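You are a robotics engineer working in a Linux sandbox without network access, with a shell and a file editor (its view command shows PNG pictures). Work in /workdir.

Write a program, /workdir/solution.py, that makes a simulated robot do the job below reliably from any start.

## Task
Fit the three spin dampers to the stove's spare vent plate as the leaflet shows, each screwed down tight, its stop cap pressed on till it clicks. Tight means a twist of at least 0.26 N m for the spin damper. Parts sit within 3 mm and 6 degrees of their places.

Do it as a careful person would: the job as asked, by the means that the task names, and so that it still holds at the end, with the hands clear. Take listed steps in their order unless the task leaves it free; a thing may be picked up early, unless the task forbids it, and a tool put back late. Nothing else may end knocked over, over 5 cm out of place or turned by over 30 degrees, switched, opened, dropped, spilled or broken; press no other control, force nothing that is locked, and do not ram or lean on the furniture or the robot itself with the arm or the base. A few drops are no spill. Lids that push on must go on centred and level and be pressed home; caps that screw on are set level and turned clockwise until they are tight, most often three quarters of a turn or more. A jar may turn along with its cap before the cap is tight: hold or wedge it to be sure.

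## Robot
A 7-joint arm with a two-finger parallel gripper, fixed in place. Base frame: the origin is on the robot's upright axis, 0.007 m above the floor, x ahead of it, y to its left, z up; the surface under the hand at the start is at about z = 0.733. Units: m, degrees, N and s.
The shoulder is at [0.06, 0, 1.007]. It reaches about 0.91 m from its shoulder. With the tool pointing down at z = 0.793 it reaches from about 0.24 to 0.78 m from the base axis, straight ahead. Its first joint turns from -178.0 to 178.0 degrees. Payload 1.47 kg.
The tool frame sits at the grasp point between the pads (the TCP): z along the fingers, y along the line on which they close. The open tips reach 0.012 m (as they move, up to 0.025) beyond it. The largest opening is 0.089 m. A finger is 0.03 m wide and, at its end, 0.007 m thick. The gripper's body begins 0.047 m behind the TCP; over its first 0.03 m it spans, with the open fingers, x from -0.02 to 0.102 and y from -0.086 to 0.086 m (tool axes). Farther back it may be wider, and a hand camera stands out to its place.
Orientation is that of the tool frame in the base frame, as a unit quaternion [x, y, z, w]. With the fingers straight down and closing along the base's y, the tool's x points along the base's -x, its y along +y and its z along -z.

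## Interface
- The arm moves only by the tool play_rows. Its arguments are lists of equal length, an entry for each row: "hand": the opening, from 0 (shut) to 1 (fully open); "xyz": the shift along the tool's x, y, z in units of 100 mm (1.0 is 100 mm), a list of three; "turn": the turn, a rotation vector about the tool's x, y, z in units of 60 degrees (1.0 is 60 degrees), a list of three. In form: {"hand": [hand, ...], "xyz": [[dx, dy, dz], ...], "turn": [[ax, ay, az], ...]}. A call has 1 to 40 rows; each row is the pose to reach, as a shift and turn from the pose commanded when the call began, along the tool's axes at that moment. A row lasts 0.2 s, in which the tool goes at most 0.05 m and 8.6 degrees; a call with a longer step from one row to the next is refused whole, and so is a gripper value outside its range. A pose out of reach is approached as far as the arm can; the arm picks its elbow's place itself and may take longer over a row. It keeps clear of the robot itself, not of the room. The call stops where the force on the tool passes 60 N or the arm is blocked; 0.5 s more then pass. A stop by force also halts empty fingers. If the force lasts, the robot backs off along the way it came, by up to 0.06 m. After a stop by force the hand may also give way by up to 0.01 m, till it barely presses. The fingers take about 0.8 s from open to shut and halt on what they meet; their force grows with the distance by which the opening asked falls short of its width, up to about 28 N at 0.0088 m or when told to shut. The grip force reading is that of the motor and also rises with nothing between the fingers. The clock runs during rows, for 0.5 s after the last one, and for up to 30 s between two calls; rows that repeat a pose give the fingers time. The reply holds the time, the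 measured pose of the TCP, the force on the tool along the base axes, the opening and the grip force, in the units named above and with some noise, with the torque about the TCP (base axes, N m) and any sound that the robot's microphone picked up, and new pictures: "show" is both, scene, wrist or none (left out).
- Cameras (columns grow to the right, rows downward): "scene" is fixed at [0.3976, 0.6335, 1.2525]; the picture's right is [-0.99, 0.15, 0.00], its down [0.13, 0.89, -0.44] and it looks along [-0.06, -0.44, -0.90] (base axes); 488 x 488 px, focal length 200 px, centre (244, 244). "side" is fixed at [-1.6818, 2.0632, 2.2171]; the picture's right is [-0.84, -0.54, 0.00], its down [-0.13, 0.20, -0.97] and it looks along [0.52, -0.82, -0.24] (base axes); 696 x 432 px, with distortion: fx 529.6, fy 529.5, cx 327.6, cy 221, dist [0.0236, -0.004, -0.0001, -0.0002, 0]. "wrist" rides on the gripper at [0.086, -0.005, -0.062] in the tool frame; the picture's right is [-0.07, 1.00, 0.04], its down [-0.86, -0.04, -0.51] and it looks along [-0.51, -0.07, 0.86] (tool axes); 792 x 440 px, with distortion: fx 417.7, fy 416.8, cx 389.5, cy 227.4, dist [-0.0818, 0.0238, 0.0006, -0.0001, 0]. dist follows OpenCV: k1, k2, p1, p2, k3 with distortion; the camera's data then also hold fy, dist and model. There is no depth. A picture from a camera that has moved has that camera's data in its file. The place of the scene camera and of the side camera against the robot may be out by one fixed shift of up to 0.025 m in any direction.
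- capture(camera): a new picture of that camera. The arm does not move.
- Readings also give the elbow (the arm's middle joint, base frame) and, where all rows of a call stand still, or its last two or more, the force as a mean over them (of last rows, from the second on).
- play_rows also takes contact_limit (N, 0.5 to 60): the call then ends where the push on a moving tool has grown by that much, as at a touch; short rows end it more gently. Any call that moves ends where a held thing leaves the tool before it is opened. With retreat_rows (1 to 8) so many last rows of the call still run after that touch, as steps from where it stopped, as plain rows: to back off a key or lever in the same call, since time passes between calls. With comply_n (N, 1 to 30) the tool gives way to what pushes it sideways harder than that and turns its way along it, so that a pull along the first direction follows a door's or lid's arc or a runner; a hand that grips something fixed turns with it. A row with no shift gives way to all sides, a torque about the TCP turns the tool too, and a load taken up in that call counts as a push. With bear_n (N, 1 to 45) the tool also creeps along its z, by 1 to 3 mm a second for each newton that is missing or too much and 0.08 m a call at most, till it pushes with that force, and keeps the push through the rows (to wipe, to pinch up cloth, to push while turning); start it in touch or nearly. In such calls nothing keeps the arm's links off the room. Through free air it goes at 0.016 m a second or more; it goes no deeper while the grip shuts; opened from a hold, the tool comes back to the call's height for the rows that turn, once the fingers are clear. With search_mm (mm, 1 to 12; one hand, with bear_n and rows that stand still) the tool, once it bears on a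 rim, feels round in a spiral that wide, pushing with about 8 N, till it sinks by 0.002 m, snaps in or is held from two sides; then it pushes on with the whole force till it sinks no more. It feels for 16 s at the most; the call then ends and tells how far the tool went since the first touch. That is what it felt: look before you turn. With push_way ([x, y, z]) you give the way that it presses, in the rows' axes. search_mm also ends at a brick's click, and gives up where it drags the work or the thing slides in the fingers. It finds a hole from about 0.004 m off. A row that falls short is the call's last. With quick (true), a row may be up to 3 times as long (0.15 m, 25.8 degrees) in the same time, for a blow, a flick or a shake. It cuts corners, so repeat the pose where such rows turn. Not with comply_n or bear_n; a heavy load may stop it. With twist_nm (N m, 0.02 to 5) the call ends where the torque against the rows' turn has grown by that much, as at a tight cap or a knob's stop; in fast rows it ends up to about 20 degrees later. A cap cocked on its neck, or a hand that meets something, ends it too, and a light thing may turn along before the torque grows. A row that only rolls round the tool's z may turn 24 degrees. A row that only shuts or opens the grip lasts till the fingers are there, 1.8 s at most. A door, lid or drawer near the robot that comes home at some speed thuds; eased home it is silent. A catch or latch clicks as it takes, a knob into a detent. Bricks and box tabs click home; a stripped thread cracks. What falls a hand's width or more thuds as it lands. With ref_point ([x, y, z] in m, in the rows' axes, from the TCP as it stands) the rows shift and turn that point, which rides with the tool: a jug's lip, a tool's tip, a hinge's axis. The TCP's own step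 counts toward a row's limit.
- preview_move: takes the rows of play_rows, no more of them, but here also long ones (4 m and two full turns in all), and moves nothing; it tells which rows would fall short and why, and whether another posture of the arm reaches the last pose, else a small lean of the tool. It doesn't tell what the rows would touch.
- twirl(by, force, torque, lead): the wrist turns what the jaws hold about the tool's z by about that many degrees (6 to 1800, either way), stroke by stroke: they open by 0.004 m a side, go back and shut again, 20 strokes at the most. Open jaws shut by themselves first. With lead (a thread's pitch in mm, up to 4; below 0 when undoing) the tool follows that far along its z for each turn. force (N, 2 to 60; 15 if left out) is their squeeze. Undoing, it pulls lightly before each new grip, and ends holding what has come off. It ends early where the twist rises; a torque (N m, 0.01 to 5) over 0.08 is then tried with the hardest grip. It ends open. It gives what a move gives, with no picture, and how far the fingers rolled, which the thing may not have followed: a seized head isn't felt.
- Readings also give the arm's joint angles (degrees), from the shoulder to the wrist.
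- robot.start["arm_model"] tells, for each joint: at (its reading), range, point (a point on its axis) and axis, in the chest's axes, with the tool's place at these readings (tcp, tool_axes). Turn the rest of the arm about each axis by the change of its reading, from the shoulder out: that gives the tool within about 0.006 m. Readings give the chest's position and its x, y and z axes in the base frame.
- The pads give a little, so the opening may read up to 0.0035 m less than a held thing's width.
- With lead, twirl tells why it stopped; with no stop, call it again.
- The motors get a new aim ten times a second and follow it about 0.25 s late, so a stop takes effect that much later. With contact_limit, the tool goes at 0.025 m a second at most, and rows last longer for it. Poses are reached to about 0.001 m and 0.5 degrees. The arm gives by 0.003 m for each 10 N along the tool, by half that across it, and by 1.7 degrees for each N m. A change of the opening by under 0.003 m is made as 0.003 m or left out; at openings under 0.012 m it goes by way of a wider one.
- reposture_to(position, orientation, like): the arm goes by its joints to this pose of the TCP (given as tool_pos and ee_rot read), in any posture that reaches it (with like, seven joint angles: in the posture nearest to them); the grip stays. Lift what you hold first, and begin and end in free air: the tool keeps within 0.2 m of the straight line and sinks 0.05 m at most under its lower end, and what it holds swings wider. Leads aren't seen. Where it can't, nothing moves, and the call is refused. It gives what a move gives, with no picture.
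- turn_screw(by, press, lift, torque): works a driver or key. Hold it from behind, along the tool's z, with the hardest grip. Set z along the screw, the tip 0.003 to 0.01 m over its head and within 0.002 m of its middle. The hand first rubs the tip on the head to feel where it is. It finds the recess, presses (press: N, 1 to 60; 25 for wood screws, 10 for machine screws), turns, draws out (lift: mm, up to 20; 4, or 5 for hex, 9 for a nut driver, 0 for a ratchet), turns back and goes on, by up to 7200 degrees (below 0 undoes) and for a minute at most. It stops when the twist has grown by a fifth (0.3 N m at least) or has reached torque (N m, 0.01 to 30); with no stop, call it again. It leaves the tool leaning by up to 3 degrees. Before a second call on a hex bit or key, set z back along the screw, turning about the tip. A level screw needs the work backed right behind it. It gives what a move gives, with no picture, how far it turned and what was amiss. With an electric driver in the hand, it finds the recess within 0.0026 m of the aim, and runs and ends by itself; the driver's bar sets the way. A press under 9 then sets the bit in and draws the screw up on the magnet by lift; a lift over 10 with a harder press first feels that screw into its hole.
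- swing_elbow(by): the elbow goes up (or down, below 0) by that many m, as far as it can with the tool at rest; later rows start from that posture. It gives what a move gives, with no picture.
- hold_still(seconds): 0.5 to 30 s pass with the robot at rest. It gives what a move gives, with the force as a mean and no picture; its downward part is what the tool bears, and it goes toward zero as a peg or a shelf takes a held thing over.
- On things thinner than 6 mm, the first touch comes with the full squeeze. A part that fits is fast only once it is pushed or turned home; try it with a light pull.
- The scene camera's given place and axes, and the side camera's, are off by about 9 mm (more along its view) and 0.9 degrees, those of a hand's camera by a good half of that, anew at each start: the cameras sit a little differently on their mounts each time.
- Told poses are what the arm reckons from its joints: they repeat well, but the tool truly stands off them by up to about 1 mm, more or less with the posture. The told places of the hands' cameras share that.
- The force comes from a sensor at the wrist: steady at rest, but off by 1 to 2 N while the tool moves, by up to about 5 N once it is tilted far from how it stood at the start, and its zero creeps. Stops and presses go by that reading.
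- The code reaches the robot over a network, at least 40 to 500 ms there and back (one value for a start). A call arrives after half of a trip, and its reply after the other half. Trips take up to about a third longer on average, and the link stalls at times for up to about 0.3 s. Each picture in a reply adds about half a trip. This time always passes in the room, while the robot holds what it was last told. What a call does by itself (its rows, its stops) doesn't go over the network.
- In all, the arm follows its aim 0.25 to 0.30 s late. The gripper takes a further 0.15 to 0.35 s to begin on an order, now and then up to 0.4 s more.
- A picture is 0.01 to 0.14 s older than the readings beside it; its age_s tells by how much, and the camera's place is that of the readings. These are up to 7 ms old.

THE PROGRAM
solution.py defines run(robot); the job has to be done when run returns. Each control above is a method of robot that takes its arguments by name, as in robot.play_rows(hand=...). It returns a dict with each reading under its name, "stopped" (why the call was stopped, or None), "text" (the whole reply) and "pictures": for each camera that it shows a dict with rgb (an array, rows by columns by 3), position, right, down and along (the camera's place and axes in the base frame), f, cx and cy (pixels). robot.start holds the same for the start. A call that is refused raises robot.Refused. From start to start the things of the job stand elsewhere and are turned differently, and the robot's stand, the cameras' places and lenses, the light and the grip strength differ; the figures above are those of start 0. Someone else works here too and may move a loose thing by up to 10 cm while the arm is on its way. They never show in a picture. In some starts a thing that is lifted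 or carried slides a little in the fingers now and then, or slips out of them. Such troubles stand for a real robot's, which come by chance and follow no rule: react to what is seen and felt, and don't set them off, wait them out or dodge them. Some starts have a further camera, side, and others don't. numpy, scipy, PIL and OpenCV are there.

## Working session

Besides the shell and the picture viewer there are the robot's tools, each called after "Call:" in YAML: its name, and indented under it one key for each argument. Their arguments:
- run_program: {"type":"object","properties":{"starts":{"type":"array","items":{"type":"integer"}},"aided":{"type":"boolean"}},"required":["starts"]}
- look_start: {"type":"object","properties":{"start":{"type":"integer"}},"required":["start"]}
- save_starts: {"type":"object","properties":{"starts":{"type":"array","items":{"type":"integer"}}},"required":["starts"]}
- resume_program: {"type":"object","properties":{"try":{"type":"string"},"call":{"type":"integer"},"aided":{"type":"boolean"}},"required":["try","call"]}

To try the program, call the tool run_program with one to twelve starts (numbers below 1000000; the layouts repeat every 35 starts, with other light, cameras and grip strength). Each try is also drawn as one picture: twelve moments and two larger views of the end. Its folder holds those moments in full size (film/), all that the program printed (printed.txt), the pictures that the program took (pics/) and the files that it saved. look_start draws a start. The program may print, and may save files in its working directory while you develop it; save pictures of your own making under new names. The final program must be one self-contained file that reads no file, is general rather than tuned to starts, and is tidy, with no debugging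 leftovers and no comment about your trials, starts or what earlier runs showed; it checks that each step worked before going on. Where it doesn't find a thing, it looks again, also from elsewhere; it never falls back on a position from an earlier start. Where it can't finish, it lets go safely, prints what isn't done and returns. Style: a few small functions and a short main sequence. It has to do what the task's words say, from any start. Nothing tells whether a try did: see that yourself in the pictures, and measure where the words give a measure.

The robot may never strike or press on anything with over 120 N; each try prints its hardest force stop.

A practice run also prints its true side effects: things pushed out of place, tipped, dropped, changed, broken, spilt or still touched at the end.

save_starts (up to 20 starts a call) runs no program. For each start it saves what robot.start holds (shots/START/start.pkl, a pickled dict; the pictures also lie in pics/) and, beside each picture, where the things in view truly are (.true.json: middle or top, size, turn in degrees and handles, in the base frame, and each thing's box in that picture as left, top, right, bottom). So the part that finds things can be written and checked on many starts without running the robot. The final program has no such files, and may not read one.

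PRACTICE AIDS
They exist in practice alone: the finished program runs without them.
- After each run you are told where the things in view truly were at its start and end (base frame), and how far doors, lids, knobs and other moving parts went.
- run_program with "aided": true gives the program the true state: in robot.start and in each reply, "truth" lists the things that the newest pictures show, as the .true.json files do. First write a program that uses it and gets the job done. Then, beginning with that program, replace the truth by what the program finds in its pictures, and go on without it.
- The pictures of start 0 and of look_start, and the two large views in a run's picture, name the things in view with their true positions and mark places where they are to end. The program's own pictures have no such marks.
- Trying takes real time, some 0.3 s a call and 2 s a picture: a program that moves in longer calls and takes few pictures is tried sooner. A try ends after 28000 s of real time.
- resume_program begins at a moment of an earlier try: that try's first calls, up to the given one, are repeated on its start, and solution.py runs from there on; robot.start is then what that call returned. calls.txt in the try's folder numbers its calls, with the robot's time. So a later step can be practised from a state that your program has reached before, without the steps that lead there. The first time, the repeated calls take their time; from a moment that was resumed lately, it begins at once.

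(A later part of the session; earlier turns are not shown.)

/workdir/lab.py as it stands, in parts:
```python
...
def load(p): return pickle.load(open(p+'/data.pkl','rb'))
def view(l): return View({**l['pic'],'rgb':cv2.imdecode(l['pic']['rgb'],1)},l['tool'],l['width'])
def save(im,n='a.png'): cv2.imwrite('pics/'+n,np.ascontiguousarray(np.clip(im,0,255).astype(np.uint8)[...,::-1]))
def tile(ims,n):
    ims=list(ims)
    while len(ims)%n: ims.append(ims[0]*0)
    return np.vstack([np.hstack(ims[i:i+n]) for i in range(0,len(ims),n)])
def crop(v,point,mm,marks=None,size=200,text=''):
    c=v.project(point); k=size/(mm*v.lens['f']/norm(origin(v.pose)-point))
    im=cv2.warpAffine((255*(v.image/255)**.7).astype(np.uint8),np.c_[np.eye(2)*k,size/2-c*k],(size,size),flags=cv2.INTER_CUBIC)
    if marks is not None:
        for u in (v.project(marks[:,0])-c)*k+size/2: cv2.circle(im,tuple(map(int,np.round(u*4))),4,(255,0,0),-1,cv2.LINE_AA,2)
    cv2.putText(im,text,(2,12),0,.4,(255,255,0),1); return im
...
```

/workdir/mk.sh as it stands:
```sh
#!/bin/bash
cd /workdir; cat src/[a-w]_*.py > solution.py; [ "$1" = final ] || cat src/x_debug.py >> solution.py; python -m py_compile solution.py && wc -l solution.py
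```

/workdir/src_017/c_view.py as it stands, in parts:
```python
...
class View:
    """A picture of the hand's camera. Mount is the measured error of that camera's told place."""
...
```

Call:
run_program:
  starts: [26,2,24]
  aided: true

```text
start 26: the program ran to its end; ended at 801 s after 455 calls; force stops 0; side effects: dp screen2 was dropped, not set down; dp screen1 was dropped, not set down; dp screen0 was dropped, not set down; picture: runs/018_start26/film.png
truly, at the start (base frame, m): vent plate middle [0.624, -0.077, 0.788], turned -95.0 degrees; spark screen middle [0.516, -0.399, 0.748], turned -14.0 degrees; brass collar middle [0.556, 0.225, 0.747], turned 138.0 degrees; spark screen middle [0.619, -0.313, 0.748], turned 96.0 degrees; brass collar middle [0.491, -0.063, 0.747], turned 124.0 degrees; spark screen middle [0.628, -0.408, 0.748], turned 134.0 degrees; brass collar middle [0.484, -0.112, 0.747], turned 117.0 degrees; spin damper middle [0.516, 0.103, 0.76], turned 75.0 degrees; stop cap middle [0.524, 0.005, 0.751], turned 80.0 degrees; spin damper middle [0.669, 0.165, 0.76], turned 91.0 degrees; stop cap middle [0.519, -0.03, 0.751], turned -149.0 degrees; spin damper middle [0.623, 0.281, 0.76], turned -81.0 degrees; stop cap middle [0.439, -0.194, 0.739], turned 90.0 degrees; damper parts board middle [0.587, -0.073, 0.736], turned -95.0 degrees
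truly, at the end (base frame, m): vent plate middle [0.624, -0.077, 0.788], turned -95.0 degrees; spark screen middle [0.495, -0.224, 0.748], turned 29.0 degrees; brass collar middle [0.556, 0.225, 0.747], turned 138.0 degrees; spark screen middle [0.452, 0.027, 0.742], turned -112.0 degrees; spark screen middle [0.51, -0.064, 0.75], turned -118.0 degrees; spin damper middle [0.497, 0.116, 0.76], turned 68.0 degrees; stop cap middle [0.511, -0.014, 0.751], turned 50.0 degrees; spin damper middle [0.539, 0.054, 0.76], turned -168.0 degrees; stop cap middle [0.512, -0.031, 0.751], turned -157.0 degrees; spin damper middle [0.646, -0.203, 0.813], turned -41.0 degrees; stop cap middle [0.607, 0.033, 0.778], turned 33.0 degrees; damper parts board middle [0.587, -0.073, 0.736], turned -95.0 degrees; damper leaflet middle [0.857, -0.149, 0.863], turned -108.0 degrees
truly, parts that move: brown mailer front wall turns from 90 (shut) to 0 (open) degrees: 0 at the start, 0 to 0 on the way, 0 at the end; brown mailer left front ear turns from 90 (shut) to 0 (open) degrees: -0 at the start, -0 to -0 on the way, -0 at the end; brown mailer left outer wall turns from 90 (shut) to 0 (open) degrees: -0 at the start, -0 to -0 on the way, -0 at the end; brown mailer right inner wall turns from 90 (shut) to 0 (open) degrees: 0 at the start, 0 to 0 on the way, 0 at the end; brown mailer right outer wall turns from 90 (shut) to 0 (open) degrees: -0 at the start, -0 to -0 on the way, -0 at the end; brown mailer back wall turns from 90 (shut) to 0 (open) degrees: -0 at the start, -0 to -0 on the way, -0 at the end; brown mailer left inner wall turns from 90 (shut) to 0 (open) degrees: 0 at the start, 0 to 0 on the way, 0 at the end
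fitted 0 ['a pose is out of reach', 'the hand met something on its way', 'a stop cap is not where it seemed ', 'a stop cap is not where it seemed ']

start 2: the program ran to its end; ended at 657 s after 455 calls; force stops 0; side effects: dp screen1 was dropped, not set down; dp screen2 was dropped, not set down; dp screen0 was dropped, not set down; dp stop2 was dropped, not set down; picture: runs/018_start2/film.png
truly, at the start (base frame, m): vent plate middle [0.516, 0.44, 0.796], turned -48.0 degrees; spark screen middle [0.626, 0.107, 0.756], turned 106.0 degrees; spark screen middle [0.673, 0.269, 0.756], turned -110.0 degrees; brass collar middle [0.35, 0.39, 0.744], turned -10.0 degrees; spark screen middle [0.746, 0.155, 0.756], turned 15.0 degrees; brass collar middle [0.438, 0.364, 0.755], turned 57.0 degrees; spin damper middle [0.207, 0.527, 0.763], turned 36.0 degrees; stop cap middle [0.394, 0.372, 0.759], turned -173.0 degrees; spin damper middle [0.366, 0.611, 0.767], turned 118.0 degrees; stop cap middle [0.462, 0.299, 0.759], turned 45.0 degrees; spin damper middle [0.271, 0.684, 0.767], turned 132.0 degrees; stop cap middle [0.409, 0.309, 0.747], turned 62.0 degrees; damper parts board middle [0.488, 0.415, 0.744], turned -48.0 degrees; damper leaflet middle [0.714, 0.604, 0.871], turned -51.0 degrees
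truly, at the end (base frame, m): vent plate middle [0.516, 0.44, 0.796], turned -48.0 degrees; spark screen middle [0.509, 0.314, 0.756], turned -79.0 degrees; spark screen middle [0.592, 0.355, 0.783], turned 48.0 degrees; brass collar middle [0.35, 0.39, 0.744], turned -10.0 degrees; spark screen middle [0.725, 0.339, 0.752], turned 74.0 degrees; brass collar middle [0.438, 0.364, 0.755], turned 57.0 degrees; spin damper middle [0.554, 0.545, 0.756], turned -96.0 degrees; stop cap middle [0.339, 0.486, 0.758], turned 115.0 degrees; spin damper middle [0.441, 0.524, 0.811], turned 70.0 degrees; spin damper middle [0.589, 0.389, 0.821], turned -165.0 degrees; stop cap middle [0.506, 0.464, 0.786], turned 76.0 degrees; damper parts board middle [0.488, 0.415, 0.744], turned -48.0 degrees; damper leaflet middle [0.715, 0.605, 0.871], turned -52.0 degrees; brown mailer front wall middle [0.492, 0.441, 0.47], turned to 0.0 degrees (shut 90.0, open 0.0)
truly, parts that move: brown mailer front wall turns from 90 (shut) to 0 (open) degrees: 0 at the start, 0 to 0 on the way, 0 at the end; brown mailer right front ear turns from 90 (shut) to 0 (open) degrees: -0 at the start, -0 to -0 on the way, -0 at the end; brown mailer right inner wall turns from 90 (shut) to 0 (open) degrees: 0 at the start, 0 to 0 on the way, 0 at the end; brown mailer right outer wall turns from 90 (shut) to 0 (open) degrees: -0 at the start, -0 to -0 on the way, -0 at the end
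fitted 0 ['the part slipped out of the finger']

start 24: the program ran to its end; ended at 720 s after 461 calls; force stops 0; side effects: dp stop0 was dropped, not set down; picture: runs/018_start24/film.png
truly, at the start (base frame, m): vent plate middle [0.546, 0.382, 0.789], turned -52.0 degrees; spark screen middle [0.591, 0.073, 0.751], turned 13.0 degrees; brass collar middle [0.345, 0.699, 0.75], turned 59.0 degrees; spark screen middle [0.674, 0.205, 0.751], turned -11.0 degrees; brass collar middle [0.475, 0.213, 0.75], turned 112.0 degrees; spark screen middle [0.747, 0.092, 0.751], turned -7.0 degrees; brass collar middle [0.454, 0.276, 0.75], turned 177.0 degrees; spin damper middle [0.294, 0.445, 0.762], turned 6.0 degrees; stop cap middle [0.454, 0.306, 0.754], turned 56.0 degrees; spin damper middle [0.412, 0.549, 0.762], turned 134.0 degrees; stop cap middle [0.502, 0.235, 0.754], turned 14.0 degrees; spin damper middle [0.278, 0.605, 0.762], turned -63.0 degrees; stop cap middle [0.489, 0.202, 0.754], turned 157.0 degrees
truly, at the end (base frame, m): vent plate middle [0.546, 0.382, 0.789], turned -52.0 degrees; spark screen middle [0.52, 0.273, 0.751], turned 111.0 degrees; spark screen middle [0.693, 0.351, 0.745], turned -118.0 degrees; brass collar middle [0.475, 0.213, 0.75], turned 112.0 degrees; spark screen middle [0.539, 0.203, 0.751], turned 37.0 degrees; brass collar middle [0.454, 0.276, 0.75], turned 177.0 degrees; spin damper middle [0.662, 0.402, 0.75], turned 50.0 degrees; spin damper middle [0.606, 0.162, 0.762], turned 159.0 degrees; spin damper middle [0.34, 0.629, 0.762], turned -64.0 degrees; stop cap middle [0.489, 0.202, 0.754], turned 157.0 degrees; damper parts board middle [0.503, 0.359, 0.739], turned -52.0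 degrees; damper leaflet middle [0.719, 0.555, 0.866], turned -59.0 degrees
truly, parts that move: brown mailer left outer wall turns from 90 (shut) to 0 (open) degrees: -0 at the start, -0 to -0 on the way, -0 at the end; brown mailer left inner wall turns from 90 (shut) to 0 (open) degrees: -0 at the start, -0 to -0 on the way, -0 at the end; brown mailer front wall turns from 90 (shut) to 0 (open) degrees: 0 at the start, 0 to 0 on the way, 0 at the end
fitted 0 ['the part slipped out of the finger', 'the spin damper has been moved']
```

```bash
cd /workdir; python lg.py 018 | sed 's/[0-9]* thud; //g'; cat > /tmp/a.py <<'E'
exec(open('lab.py').read())
ims=[]
for p in sorted(glob.glob('runs/018_*')):
    D=load(p); View.mount=D['mount']; L=D['log']
    for i,l in enumerate(L):
        if 'dropped' in l:
            t=l['dropped']; c=np.multiply(t['centre'],1000)
            ims.append(crop(view(L[i-1]),c,60 if 'cap' in t['name'] else 130,None,170,'%s/%d t%d z%.0f'%(p[14:],l['n'],t['tilt'],c[2]-l['plate'][2,3])))
save(tile(ims,9))
E
python /tmp/a.py
```

```text
start2 62 !part slipped out of fingers; 435 thud
start24 133 !part slipped out of fingers; 296 !spin damper has been moved; 432 thud
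start26 93 !a pose is out of reach; 384 !hand met something on its way; 442 !a stop cap is not where it seemed to be; 452 !a stop cap is not where it seemed to be
```

View /workdir/pics/a.png

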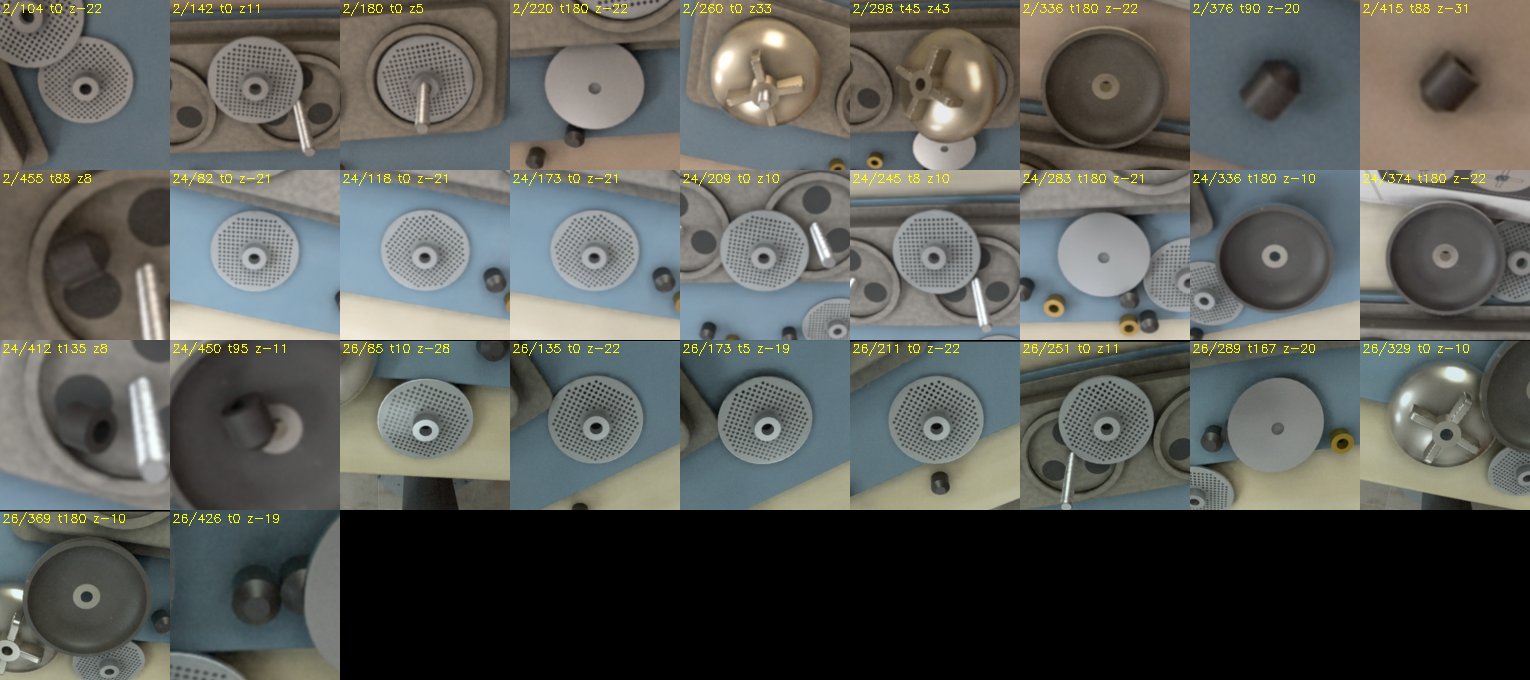

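```bash
cd /workdir && grep -l "left the tool" runs/*/log.txt | tr '\n' ' '; echo; for f in runs/018_start2 runs/018_start24 runs/017_start24 runs/017_start9; do grep -B6 "left the tool" $f/log.txt | grep '~' | sed 's/  */ /g' | awk '{printf "%s %s %s %s %s %s %s %s| ", $1,$2,$4,$5,$6,$7,$8,$NF}'; echo; done; for f in $(grep -l "left the tool" runs/0{0,10,11}*/log.txt 2>/dev/null); do echo $f; grep -m1 -B4 "left the tool" $f | cut -c1-140; done
```

```text
runs/006_start2/log.txt runs/008_start2/log.txt runs/017_start24/log.txt runs/017_start9/log.txt runs/018_start2/log.txt runs/018_start24/log.txt 
57 83 play [672.8 269.6 819.8] j7 33.6| 59 85 play {'contact_limit': 6} [673.2 270. 33.6| 60 87 play {'contact_limit': 6} [672.9 270.1 33.6| 61 89 play [673. 270.1 780. ] 19.1| 62 90 play [672.6 269.8 805.9] j7 one| 
128 193 play [426.9 358.3 814.4] j7 31.9| 130 195 play {'contact_limit': 6} [426.6 358. 31.9| 131 198 play {'contact_limit': 6} [426.8 358. 31.9| 132 199 play [426.8 358. 774.6] j7 18.1| 133 201 play [426.9 358.3 807.7] j7 one| 
46 77 play {'contact_limit': 6} [674.5 205.6 32.3| 47 80 play {'contact_limit': 6} [674.3 205.4 32.3| 48 81 play [674.4 205.4 774.9] j7 16.8| 49 83 play [674.2 205.8 809.8] j7 16.8| 50 84 play [674. 205.7 915.6] j7 16.8| 51 86 repo [651.1 258.1 916.1] j7 one| 
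115 196 play {'contact_limit': 6} [728.2 181.2 30.8| 116 197 play [728.3 181.3 760.7] j7 16.0| 117 199 play [728.4 181.3 796.5] j7 16.0| 118 201 play [727.9 181.8 915.3] j7 16.0| 119 203 repo [464.6 448.5 914.7] j7 16.0| 120 205 play [464.8 448. 869.9] j7 one| 
runs/006_start2/log.txt
pre t 53.8 z 0.8335 e [-0.6  -0.03 -0.53] [-0.06 -0.1  -0.15] F [-0.1, 0.1, -0.1] T [-0.02, -0.02, 0.0] w 0.0705 0.0 j7 -54.0 []
at t 56.1 z 0.7935 e [ 0.5  -0.33 -0.53] [-0.06 -0.1  -0.15] F [0.0, -0.1, 0.0] T [0.01, -0.01, 0.01] w 0.0705 0.1 j7 -54.9 []
shut t 58.2 z 0.7936 e [ 0.3  -0.33 -0.43] [-0.06 -0.1  -0.15] F [-0.4, -0.8, 0.1] T [0.06, -0.05, 0.0] w 0.058 28.0 j7 -54.9 []
      [([0.366, 0.611, 0.767], 118.0, 0)]
held t 60.5 z 0.9201 e [0. 0. 0.] [-0.1   0.06 -0.15] F [-0.1, -0.3, -0.5] T [0.03, -0.01, 0.0] w 0.0299 2.2 j7 -54.5 ['heard: thud', 'stopp
runs/008_start2/log.txt
turn t 78.7 z 0.8713 e [0. 0. 0.] [0. 0. 0.] F [0.4, 0.1, 4.2] T [-0.04, -0.03, 0.0] w 0.058 27.4 j7 42.1 []
      [([0.514, 0.441, 0.844], -1.0, 0)]
turn t 80.5 z 0.8713 e [0. 0. 0.] [0. 0. 0.] F [0.0, 0.1, 3.3] T [-0.02, -0.01, 0.01] w 0.058 27.8 j7 84.1 []
      [([0.515, 0.444, 0.844], -46.0, 0)]
regrip t 87.7 z 0.8807 e [0. 0. 0.] [-1.67 -0.41  0.  ] F [0.1, 0.0, 1.9] T [0.01, 0.0, 0.0] w 0.0 22.2 j7 -82.4 ['stopped in row 1: the hel
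```

```bash
cd /workdir && ls && cat mk.sh && wc -l src/*.py && cat src/a_head.py src/b_arm.py
```

```text
__pycache__
base.py
cal.py
collect.py
dev.py
ed.py
ik.py
lab.py
lg.py
log.txt
ls_truth.py
mk.sh
mont.py
pics
runs
sheet.py
shots
shp.py
solution.py
src
src_017
start0
summ.py
t_bench.py
t_cal.py
t_cand.py
t_cand2.py
t_grip.py
t_grip2.py
t_held.py
t_ik.py
t_loc.py
t_plate.py
t_start.py
t_surv.py
#!/bin/bash
cd /workdir; cat src/[a-w]_*.py > solution.py; [ "$1" = final ] || cat src/x_debug.py >> solution.py; python -m py_compile solution.py && wc -l solution.py
  110 src/a_head.py
  130 src/b_arm.py
  135 src/c_view.py
  226 src/d_fit.py
  248 src/e_bench.py
  121 src/f_plan.py
  239 src/g_act.py
   39 src/x_collect.py
   74 src/x_debug.py
   22 src/x_drop.py
 1344 total
"""Builds the stove vent: on each stud a spark screen, a collar, a spin damper and a stop cap.

Lengths are in mm and angles in degrees. Poses are 4 x 4 matrices in the base frame.
The sizes of the kit are nominal: all of them are multiplied by the scale measured on the plate.
"""
from dataclasses import dataclass, replace
from functools import cached_property, lru_cache, partial
from itertools import product

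import cv2
import numpy as np
from numpy.linalg import inv, norm
from scipy.ndimage import gaussian_filter
from scipy.optimize import least_squares
from scipy.spatial.transform import Rotation

WIDEST = 89.0
SHOULDER = np.array([60.0, 0.0, 1007.0])
ROUGH_TABLE_HEIGHT = 740.0
BOARD_THICKNESS = 11.5
STUD_HEIGHT = 60.0
APPROACH = 40.0
LEAD = 1.25    # of the studs' thread
TIGHT = 0.36   # N m; the job asks for 0.26
ATTEMPTS = 8


class Setback(Exception):
    """A step did not work, but may when it is tried again after a new look."""


class Unfinished(Exception):
    """The job cannot go on."""


# ---------------------------------------------------------------- geometry

def frame(position, rotation=None):
    pose = np.eye(4)
    pose[:3, 3] = position
    if rotation is not None:
        pose[:3, :3] = rotation.as_matrix()
    return pose


def shift(x=0.0, y=0.0, z=0.0):
    return frame([x, y, z])


def turn(x=0.0, y=0.0, z=0.0):
    return frame(0, Rotation.from_rotvec([x, y, z], degrees=True))


def scaled(scale):
    return np.diag([scale, scale, scale, 1.0])


def rigid(pose):
    return pose @ scaled(1 / norm(pose[:3, 2]))


def slid(pose, numbers):
    return pose @ shift(*numbers[:2]) @ turn(z=numbers[2])


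def turn_of(pose):
    return Rotation.from_matrix(pose[:3, :3]).as_rotvec(degrees=True)


def origin(pose):
    return pose[:3, 3]


def moved(pose, points):
    return np.asarray(points) @ pose[:3, :3].T + pose[:3, 3]


def heading(vector):
    return np.degrees(np.arctan2(vector[1], vector[0]))


def tilt(pose):
    return np.degrees(np.arccos(np.clip(rigid(pose)[2, 2], -1, 1)))


def slant(tool):
    return 180 - tilt(tool)


def pointing(point, roll=0.0, lean=0.0):
    """The tool pointing down at a point; with no roll its camera is on the far side."""
    return shift(*point) @ turn(z=heading(point - SHOULDER)) @ turn(y=-lean) @ turn(x=180) @ turn(z=roll)


def roll_of(pose):
    across = (turn(z=-heading(origin(pose) - SHOULDER)) @ pose)[:3, 1]
    return heading([-across[1], -across[0]])


def halfway(first, second):
    lean = Rotation.align_vectors([(first + second)[:3, 2]], [[0, 0, -1]])[0]
    middle = pointing(origin(first + second) / 2, (roll_of(first) + roll_of(second)) / 2)
    return frame(origin(middle), lean * Rotation.from_matrix(middle[:3, :3]))


def tip_depth(opening):
    """How far the finger tips reach beyond the tool's centre point."""
    return np.sqrt(55 ** 2 - (opening / 2 - 8.5) ** 2) - 30


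# ---------------------------------------------------------------- the arm

class Arm:
    """Moves the tool and keeps track of the pose and the opening last commanded."""

    def __init__(self, robot):
        self.robot, self.reply = robot, robot.start
        self.model = {key: np.array(value) for key, value in robot.start["arm_model"].items()}
        self.pose, self.opening = self.measured, WIDEST
        self.camera = inv(self.pose) @ View(robot.start["pictures"]["wrist"], self.pose, WIDEST).told
        self.free_height, self.clicks = ROUGH_TABLE_HEIGHT + 200, 0

    @property
    def measured(self):
        return frame(1000 * np.array(self.reply["tool_pos"]), Rotation.from_quat(self.reply["ee_rot"]))

    @property
    def width(self):
        return 1000 * self.reply["width"]

    def holds(self, width):
        """Whether the fingers have shut on a thing this wide; their pads give a little."""
        return -3.7 < self.width - width < 1.5

    def forward(self, joints):
        """At these joint angles: the tool's pose, the joints' axes and a point on each of them."""
        model, link = self.model, shift(z=SHOULDER[2])
        turns = Rotation.from_rotvec(model["axis"] * (joints - model["at"])[:, None], degrees=True)
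        axes, points = [], []
        for axis, point, matrix in zip(model["axis"], 1000 * model["point"], turns.as_matrix()):
            axes.append(link[:3, :3] @ axis)
            points.append(moved(link, point))
            link[:3, 3] = moved(link, point - matrix @ point)
            link[:3, :3] = link[:3, :3] @ matrix
        pose = link @ frame(1000 * model["tcp"], Rotation.from_matrix(model["tool_axes"].T))
        return pose, np.array(axes), np.array(points)

    def posture(self, pose):
        """Joint angles with the elbow up that reach the pose, or None."""
        easy = np.array([heading(origin(pose) - SHOULDER), 10, 0, 115, 0, 55, roll_of(pose)])
        freedom = np.array([1, 1, 0.15, 1, 0.4, 1, 1])
        joints = easy.copy()
        for _ in range(20):
            now, axes, points = self.forward(joints)
            rates = np.c_[np.radians(np.cross(axes, origin(now) - points)), axes].T
            miss = np.r_[origin(pose) - origin(now), turn_of(pose @ inv(now))]
            step = freedom * (np.linalg.pinv(rates * freedom) @ (miss + rates @ (joints - easy))) + easy - joints
            if norm(miss) < 0.3 and norm(step) < 2:
                low, high = self.model["range"].T
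                return joints if all(joints > low + 5) and all(joints < high - 5) and 31 < joints[3] < 165 else None
            joints += step * min(1, 30 / norm(step))
        return None

    def call(self, control, **arguments):
        try:
            self.reply = control(**arguments)
        except self.robot.Refused as refusal:
            raise Setback(f"the robot refused a move ({refusal})") from refusal
        self.clicks += "snap" in self.reply["text"]
        return self.reply

    def go(self, pose=None, opening=None, step=30.0, swing=8.0, rest=0, **options):
        """Moves in a straight line, by so much a row; tells whether it came all the way."""
        start, pose = self.pose, self.pose if pose is None else pose
        self.opening = self.opening if opening is None else min(opening, WIDEST)
        way = np.r_[origin(inv(start) @ pose), turn_of(inv(start) @ pose)]
        count = int(np.clip(np.ceil(max(norm(way[:3]) / step, norm(way[3:]) / swing)), 1, 40 - rest))
        rows = np.minimum(np.arange(1, count + rest + 1) / count, 1)[:, None] * way
        self.call(self.robot.play_rows, hand=[self.opening / WIDEST] * len(rows),
                  xyz=(rows[:, :3] / 100).tolist(), turn=(rows[:, 3:] / 60).tolist(), **options)
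        stopped, self.pose = self.reply["stopped"], pose
        if "measured one" in self.reply["text"]:
            self.pose = self.measured
        elif stopped:
            gone = inv(start) @ self.measured
            way = way * (way @ np.r_[origin(gone), turn_of(gone)]) / max(way @ way, 1e-9)
            self.pose = start @ shift(*way[:3]) @ turn(*way[3:])
        self.check_hold()
        return not stopped

    def check_hold(self):
        if "left the tool" in self.reply["text"]:
            raise Setback("the part slipped out of the fingers")

    def move(self, pose, **options):
        if not self.go(pose, **options):
            raise Setback("the hand met something on its way")

    def swing_to(self, pose):
        joints = self.posture(pose)
        if joints is None:
            raise Setback("a pose is out of reach")
        if tilt(inv(self.pose) @ pose) > 32 and self.posture(halfway(self.pose, pose)) is not None:
            self.swing_to(halfway(self.pose, pose))
            return self.swing_to(pose)
        self.call(self.robot.reposture_to, position=(origin(pose) / 1000).tolist(), like=joints.tolist(),
                  orientation=Rotation.from_matrix(pose[:3, :3]).as_quat().tolist())
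        self.pose = self.measured if self.reply["stopped"] else pose
        self.check_hold()
        if self.reply["stopped"]:
            raise Setback("the arm was stopped on its way")

    def over(self, pose, height):
        """The pose raised to a height, and drawn in as far as the reach there asks for."""
        raised = shift(z=max(0, height - pose[2, 3])) @ pose
        inward = -turn(z=heading(origin(pose) - SHOULDER))[:3, 0]
        nearby = (shift(*inward * way) @ raised for way in range(0, 200, 15))
        return next((pose for pose in nearby if self.posture(pose) is not None), raised)

    def rise(self, height=None):
        height = height or self.free_height
        if self.pose[2, 3] < height - 5:
            self.move(self.over(self.pose, height))

    def travel(self, pose):
        """Goes to a pose by way of the free air over the work."""
        if norm(origin(pose) - origin(self.pose)) < 5 and pose[2, 3] > self.free_height - 60:
            return self.swing_to(pose)
        height = self.free_height + 0.7 * max(slant(self.pose), slant(pose))
        self.rise(height)
        self.swing_to(self.over(pose, height))
        if not np.allclose(pose, self.pose, atol=0.01):
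            self.move(pose, rest=1)

    def look(self, pose=None):
        if pose is not None:
            self.travel(pose)
        return View(self.robot.capture(camera="wrist")["pictures"]["wrist"], self.measured, self.width)
```

```bash
cd /workdir && cat src/c_view.py src/d_fit.py
```

```text
# ---------------------------------------------------------------- pictures

def hand_blocks(opening):
    """The hand as boxes in the tool frame: a range of x, of y and of z for each."""
    inner, tip = opening / 2, tip_depth(opening)
    finger = [((-15, 15), (inner, inner + 7), (tip - 12, tip)),
              ((-15, 15), (inner, inner + 11), (tip - 40, tip - 12)),
              ((-18, 18), (inner, inner + 25), (-47, tip - 40))]
    body = [((-20, 20), (-86, 86), (-77, -47)), ((20, 108), (-40, 40), (-100, -47)), ((-42, 42), (-55, 55), (-240, -77))]
    return finger + [(x, (-y[1], -y[0]), z) for x, y, z in finger] + body


def sample(image, pixels):
    return cv2.remap(image, pixels.astype(np.float32), None, cv2.INTER_LINEAR)


def disc(diameter):
    return cv2.getStructuringElement(cv2.MORPH_ELLIPSE, (int(diameter) | 1,) * 2)


def edge_field(image):
    """Per pixel the direction of a colour edge of either sign, and of a rise in blue."""
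    tone = np.log(image + 12)
    slope = (cv2.Sobel(tone, -1, 1, 0) + 1j * cv2.Sobel(tone, -1, 0, 1)) / 8
    either = (slope ** 2).mean(2) / ((abs(slope) ** 2).mean(2) + 0.025 ** 2)
    rising = slope[..., 2] / np.hypot(abs(slope[..., 2]), 0.05)
    return np.dstack([either.real, either.imag, rising.real, rising.imag]).astype(np.float32)


def edge_votes(field, pixels, normals, signed, size):
    """How well edge points agree with an edge field, for each shift of them within a size."""
    weights = np.c_[(normals[:, 0] ** 2 - normals[:, 1] ** 2) * ~signed, 2 * normals.prod(1) * ~signed,
                    normals * signed[:, None]].astype(np.float32)
    cells = np.round(pixels).astype(int)
    corner = cells.min(0)
    patch = cv2.warpAffine(field, np.c_[np.eye(2), -corner], tuple(map(int, cells.max(0) - corner + size)))
    votes = sum(patch[v:v + size[1], u:u + size[0]] @ weight for (u, v), weight in zip(cells - corner, weights))
    return votes / len(cells)


class View:
    """A picture of the hand's camera. Mount is the measured error of that camera's told place."""
    mount = np.eye(4)

    def __init__(self, picture, tool, opening):
        self.lens = {key: picture[key] for key in ("f", "fy", "cx", "cy", "dist")}
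        axes = np.transpose([picture["right"], picture["down"], picture["along"]])
        self.told = frame(1000 * np.array(picture["position"]), Rotation.from_matrix(axes))
        self.image = cv2.GaussianBlur(picture["rgb"].astype(np.float32), (0, 0), 0.7)
        self.clear = np.pad(np.ones_like(self.image[4:-4, 4:-4, 0]), 4)
        for block in hand_blocks(opening)[:6]:
            self.hide(moved(tool, list(product(*(np.array(block) + [-2, 2])))))

    @property
    def pose(self):
        return self.told @ self.mount

    @cached_property
    def field(self):
        return cv2.GaussianBlur(edge_field(self.image) * self.clear[..., None], (0, 0), 1.0)

    def hide(self, points):
        cv2.fillConvexPoly(self.clear, cv2.convexHull(self.project(points).astype(np.int32)), 0)

    def project(self, points):
        seen = moved(inv(self.pose), points)
        x, y = (seen[..., i] / np.maximum(seen[..., 2], 5) for i in (0, 1))
        k1, k2, p1, p2, _ = self.lens["dist"]
        r2 = np.minimum(x * x + y * y, 4)
        gain = 1 + k1 * r2 + k2 * r2 * r2 + 2 * (p1 * y + p2 * x)
        return np.stack([self.lens["f"] * (x * gain + p2 * r2) + self.lens["cx"],
                         self.lens["fy"] * (y * gain + p1 * r2) + self.lens["cy"]], -1)

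    def flattened(self, grid):
        """The picture on a grid of points, and which of them it shows."""
        pixels = self.project(grid)
        return sample(self.image, pixels), sample(self.clear, pixels) > 0.99

    def trace(self, marks):
        """For outline marks: their pixels, their normals, and whether these point from dark to light."""
        pixels, onward, dark = self.project(marks).transpose(1, 0, 2)
        normals = (onward - pixels)[:, ::-1] * [1, -1]
        normals /= norm(normals, axis=1, keepdims=True) + 1e-12
        side = ((pixels - dark) * normals).sum(1)
        return pixels, normals * np.where(side < 0, -1, 1)[:, None], abs(side) > 0.3

    def edges(self, marks, reach):
        """The edge near each mark: its pixel, normal, distance and clearness (NaN where hidden)."""
        pixels, normals, signed = self.trace(marks)
        steps = np.arange(-reach - 1.5, reach + 1.6, 0.25)
        profile = sample(self.image, pixels[:, None] + normals[:, None] * steps[:, None])
        slope, steps = profile[:, 4:] - profile[:, :-4], steps[2:-2]
        wrong_way = signed[:, None] & (slope[..., 2] < 0) & (slope.sum(2) < 0)
        strength = norm(slope, axis=2) * ~wrong_way / (profile.mean((1, 2))[:, None] + 12)
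        best = np.argmax(strength * np.exp(-0.7 * (steps / reach) ** 2), axis=1)
        weight = strength ** 4 * (abs(steps - steps[best, None]) <= 1) + 1e-20
        distance = (weight * steps).sum(1) / weight.sum(1)
        peak = strength[np.arange(len(best)), best]
        clearness = np.where(sample(self.clear, pixels[None])[0] > 0.99, peak ** 2 / (peak ** 2 + 0.05 ** 2), np.nan)
        return pixels + normals * distance[:, None], normals, distance, clearness


def plane_grid(pose, half_length, half_width, step):
    x, y = np.meshgrid(np.arange(-half_length, half_length, step), np.arange(-half_width, half_width, step))
    return moved(pose, np.dstack([x, y, 0 * x]))


def peaks(response, grid, spacing, least):
    """The grid points where a response has a peak, the highest first, and its values there."""
    top = (response >= cv2.dilate(response, np.ones((spacing, spacing)))) & (response > least)
    order = np.argsort(-response[top])
    return grid[top][order], response[top][order]


def blueness(image):
    return np.log((image[..., 2] + 12) / (image[..., 0] + 12))


def circles(image, shown, radius, dark=False):
    """How much of a circle of that radius, a dark one if so asked, shows round each pixel."""
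    angles = np.linspace(0, 2 * np.pi, 64, endpoint=False)
    normals = np.c_[np.cos(angles), np.sin(angles)]
    field = edge_field(image) * cv2.erode(shown.astype(np.uint8), None)[..., None]
    votes = edge_votes(field, radius * normals, normals, np.full(64, dark), shown.shape[::-1])
    return cv2.GaussianBlur(votes, (0, 0), 0.8)


def dark_spots(image, shown, radius):
    """How clearly a small round thing, darker in blue than all that runs along the grid, shows at each pixel."""
    tone, length = np.log(image[..., 2] * shown + 12), int(3.8 * radius) | 1
    depth = shown * np.min([cv2.morphologyEx(tone, cv2.MORPH_BLACKHAT, np.ones(bar)) for bar in ((1, length), (length, 1))], 0)
    spot = cv2.GaussianBlur(depth, (0, 0), 0.55 * radius) - cv2.GaussianBlur(depth, (0, 0), 1.6 * radius)
    return np.sqrt(np.maximum(spot, 0)) * circles(np.dstack([100 * np.exp(-depth)] * 3), shown, radius, dark=True)


# ---------------------------------------------------------------- outlines
# An outline is an array of marks. A mark is three points: one on an edge, the next one along
# that edge, and one on its dark side (the first again where either side may be the darker).

def circle(radius, z=0.0, count=24, dark=False):
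    angles = np.linspace(0, 2 * np.pi, count, endpoint=False)[:, None] + [0, 0.01, 0]
    radii = np.array([radius, radius, 0 if dark else radius])
    return np.stack([radii * np.cos(angles), radii * np.sin(angles), z + 0 * angles], -1)


def line(start, end, count=5):
    shares = (np.arange(count)[:, None] + 0.5) / count + [0, 0.001, 0]
    return start + shares[..., None] * np.subtract(end, start)


def rectangle(x, y, z, corner, count):
    half = np.vstack([line([corner - x, y, z], [x - corner, y, z], 2 * count),
                      line([x, corner - y, z], [x, y - corner, z], count)])
    return np.vstack([half, moved(turn(z=180), half)])


def turned_outline(profile, eye):
    """What an eye sees of a convex turned part, given as (radius, height) from its foot's middle up."""
    profile, marks = np.array(profile, float), []
    outward = np.diff(profile, axis=0)[:, ::-1] * [1, -1]
    middle = [0, 0, profile[-1, 1] / 2]
    for i, (radius, z) in enumerate(profile[1:-1]):
        rim = circle(radius, z, int(3.5 * radius))
        facing = np.c_[rim[:, 0, :2] @ eye[:2] / radius - radius, eye[2] - rim[:, 0, 2]] @ outward[i:i + 2].T > 0
        rim[facing[:, 0] != facing[:, 1], 2] = middle
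        marks.append(rim[facing.any(1)])
        across, up = outward[i + 1]
        grazing = (across * radius - up * (eye[2] - z)) / (across * norm(eye[:2]) + 1e-9)
        for side in (-1, 1) if abs(grazing) < 1 else ():
            flank = line([radius, 0, z], np.insert(profile[i + 2], 1, 0), int(0.5 * across) + 1)
            flank[:, 2] = middle
            marks.append(moved(turn(z=heading(eye) + side * np.degrees(np.arccos(grazing))), flank))
    return np.vstack(marks)


def screen_outline(eye):
    if eye[2] < 0:
        return np.vstack([circle(34, 0.5, 72), circle(4.25)])
    return np.vstack([circle(34, 1.5, 48), circle(9, 11), circle(4.25, 11, dark=True)])


def collar_outline(eye):
    bore = [circle(4.25, z, 16) for z, seen in ((0, eye[2] < -20), (10, eye[2] > 30)) if seen]
    return np.vstack([turned_outline([(0, 0), (8.5, 0), (8.5, 10), (0, 10)], eye), *bore])


DOME = shift(z=7) @ np.diag([42, 42, 13, 1])  # makes a damper's dome of the unit ball


def dome_outline(eye):
    eye = moved(inv(DOME), eye)
    facing = turn(z=heading(eye)) @ turn(y=heading([eye[2], norm(eye[:2])]))
    return moved(DOME @ facing, circle(np.sqrt(1 - 1 / (eye @ eye)), 1 / norm(eye), 48))


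def behind_dome(points, eye):
    points, eye = moved(inv(DOME), points), moved(inv(DOME), eye)
    return norm(np.cross(points, eye), axis=1) < 0.98 * norm(points - eye, axis=1)


def damper_outline(eye):
    wing = np.vstack([line([11, side, 33], [23, side, 33]) for side in (-2.6, 2.6)])
    top = np.vstack([circle(9.5, 33), circle(4.15, 33, dark=True), *(moved(turn(z=way), wing) for way in range(0, 360, 90))])
    return np.vstack([dome_outline(eye), top if eye[2] > 33 else top[48:][~behind_dome(top[48:, 0], eye)]])


def cap_outline(eye):
    bore = [circle(4.1, 0, 16, dark=True)] if eye[2] < -20 else []
    return np.vstack([turned_outline([(0, 0), (8, 0), (8, 13), (4, 17), (0, 17)], eye), *bore])


STUDS = np.array([[-105.0, 0, 0], [105.0, 0, 0], [0.0, 0, 0]])
VENTS = np.array([stud + 21 * turn(z=angle)[:3, 0] for angle in (210, 330, 90) for stud in STUDS])


def vents_outline(eye):
    return np.vstack([circle(10.4, 0, 16, dark=True) + vent for vent in VENTS])


def plate_outline(covered, eye):
    """The plate's edge and its rings; on the covered studs a damper shows in place of the ring."""
    feet = STUDS[covered] + [0, 0, DAMPER.seat]
    marks = np.vstack([rectangle(156.3, 48.2, -1.1, 12, 10), *(circle(41, 4.5, 48) + stud for stud in STUDS),
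                       *(dome_outline(eye - foot) + foot for foot in feet)])
    for foot in feet:
        marks = marks[~behind_dome(marks[:, 0] - foot, eye - foot)]
    return np.vstack([marks, *(circle(9.5, 33) + foot for foot in feet)])


# ---------------------------------------------------------------- fitting outlines to pictures

def marks_for(outline, pose, view):
    return moved(pose, outline(origin(inv(pose) @ view.pose)))


def agreement(outline, pose, views):
    """The share of an outline that the pictures bear out."""
    found = [view.edges(marks_for(outline, pose, view), 2.5) for view in views]
    shares = np.concatenate([clearness * np.exp(-0.5 * distance ** 2) for _, _, distance, clearness in found])
    return np.nansum(shares) / max(np.isfinite(shares).sum(), 20)


def roughly_matched(view, marks, reach):
    """Like View.edges, but with all marks shifted together to where they fit best."""
    pixels, normals, signed = view.trace(marks)
    votes = edge_votes(view.field, pixels - reach, normals, signed, (2 * reach + 1,) * 2)
    return pixels + cv2.minMaxLoc(votes)[3] - reach, normals, None, np.ones(len(marks))


def refine(outline, place, doubts, views, reaches=(4, 3, 2, 2)):
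    """The numbers for which the pose place(numbers) lays an outline on the edges in the pictures."""
    numbers = np.zeros(len(doubts))
    for reach in reaches:
        pose, pairs = place(numbers), []
        for view in views:
            marks = marks_for(outline, pose, view)
            pixels, normals, _, clearness = view.edges(marks, reach) if reach < 15 else roughly_matched(view, marks, reach)
            pairs.append((view, moved(inv(pose), marks[:, 0]), pixels, normals * np.nan_to_num(clearness)[:, None]))

        def misfit(trial):
            pose = place(trial)
            return np.concatenate([((view.project(moved(pose, points)) - pixels) * normals).sum(1)
                                   for view, points, pixels, normals in pairs] + [trial / doubts])

        numbers = least_squares(misfit, numbers, loss="cauchy", f_scale=reach / 5, x_scale=doubts, max_nfev=8).x
    return numbers


def best_shifts(outline, poses, views, span):
    """The poses, each shifted within a span to where it fits the pictures best; the best come first."""
    steps = np.linspace(-span, span, 33)
    offsets = np.stack(np.meshgrid(steps, steps, steps), -1).reshape(33, -1, 3)
    centre, ranked = origin(poses[0]), []
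    shifts = [view.project(centre + offsets) - view.project(centre) for view in views]
    for pose in poses:
        total = 0
        for view, pixel_shifts in zip(views, shifts):
            reach = min(int(abs(pixel_shifts).max()) + 1, 60)
            pixels, normals, signed = view.trace(marks_for(outline, pose, view))
            votes = edge_votes(view.field, pixels - reach, normals, signed, (2 * reach + 1,) * 2)
            total = total + sample(votes, pixel_shifts + reach)
        ranked.append((total.max(), shift(*offsets.reshape(-1, 3)[total.argmax()]) @ pose))
    return [pose for _, pose in sorted(ranked, key=lambda entry: -entry[0])]


def match_pattern(response, grid, pattern):
    """The scaled pose that lays a flat pattern of points on peaks of a response, and how well."""
    points = peaks(response, grid, 7, 0.05)[0][:60]
    axes = np.linalg.pinv([grid[0, 1] - grid[0, 0], grid[1, 0] - grid[0, 0]])
    best = (np.eye(4), 0)
    for first, second in product(points, points):
        scale = norm(second - first) / norm(pattern[1] - pattern[0])
        if 0.85 < scale < 1.15:
            pose = shift(*first) @ turn(z=heading(second - first)) @ scaled(scale) @ shift(*-pattern[0])
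            values = sample(response, (moved(pose, pattern) - grid[0, 0])[None] @ axes)
            best = max(best, (pose, (values.mean() + values.min()) / 2), key=lambda entry: entry[1])
    return best


# ---------------------------------------------------------------- the parts

@dataclass(frozen=True)
class Kind:
    name: str
    outline: callable
    body: tuple           # the cylinders that make it up, as (radius, height)
    hold: float           # the height at which it is held
    width: float          # at that height
    seat: float           # the height of its foot over the vents when it is fitted
    rights_itself: float  # from up to this tilt
    tilts: tuple          # how it mostly lies
    spins: tuple = (0,)

    @property
    def radius(self):
        return self.body[0][0]

    @property
    def height(self):
        return self.body[-1][1]

    @property
    def small(self):
        return self.radius < 15

    @cached_property
    def rims(self):
        return np.vstack([circle(radius, z)[:, 0] for radius, height in self.body for z in (0, height)])


SCREEN = Kind("spark screen", screen_outline, ((34, 2), (9, 11)), 7.7, 18, 0, 71, (0, 10, 20))
COLLAR = Kind("brass collar", collar_outline, ((8.5, 10),), 6, 17, 11, 41, (0, 45, 90))
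DAMPER = Kind("spin damper", damper_outline, ((42, 11), (36, 15), (30, 17), (27, 33)), 25, 54, 6.8, 46, (0, 10), range(0, 90, 9))
CAP = Kind("stop cap", cap_outline, ((8, 13), (4, 17)), 8, 16, 51, 31, (0, 45, 90, 135, 180))
FREE_SEAT = {DAMPER: 14.5, CAP: 52}  # where they stop before they are screwed or pressed home


def attitudes(kind, tilts):
    """Turns that cover the ways a part lies with these tilts."""
    return [turn(*angle * turn(z=way)[:3, 0]) @ turn(z=spin) for angle in tilts for spin in kind.spins
            for way in range(0, 360, 360 if angle % 180 == 0 else 60 if angle < 30 else 30 if kind.small else 15)]


def locate(kind, scale, point, views, span=16, trials=20, tilts=None):
    """The part of this kind, with its middle near a point, that fits the pictures best."""
    body = scaled(scale) @ shift(z=-kind.height / 2)
    guesses = [shift(*point) @ attitude @ body for attitude in attitudes(kind, tilts or kind.tilts)]
    parts = [settle(kind, guess, views) for guess in best_shifts(kind.outline, guesses, views, span)[:trials]]
    return max(parts, key=lambda part: part.agreement)


def settle(kind, guess, views):
    def place(numbers):
        middle = shift(z=kind.height / 2)
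        return guess @ middle @ shift(*numbers[:3]) @ turn(*numbers[3:]) @ inv(middle)

    doubts = [5, 5, 5, 20, 20, 20][:6 if kind is DAMPER else 5]
    pose = place(refine(kind.outline, place, doubts, views, (4, 3, 2, 2) if kind.small else (6, 4, 3, 2, 2)))
    return Part(kind, pose, agreement(kind.outline, pose, views))
```

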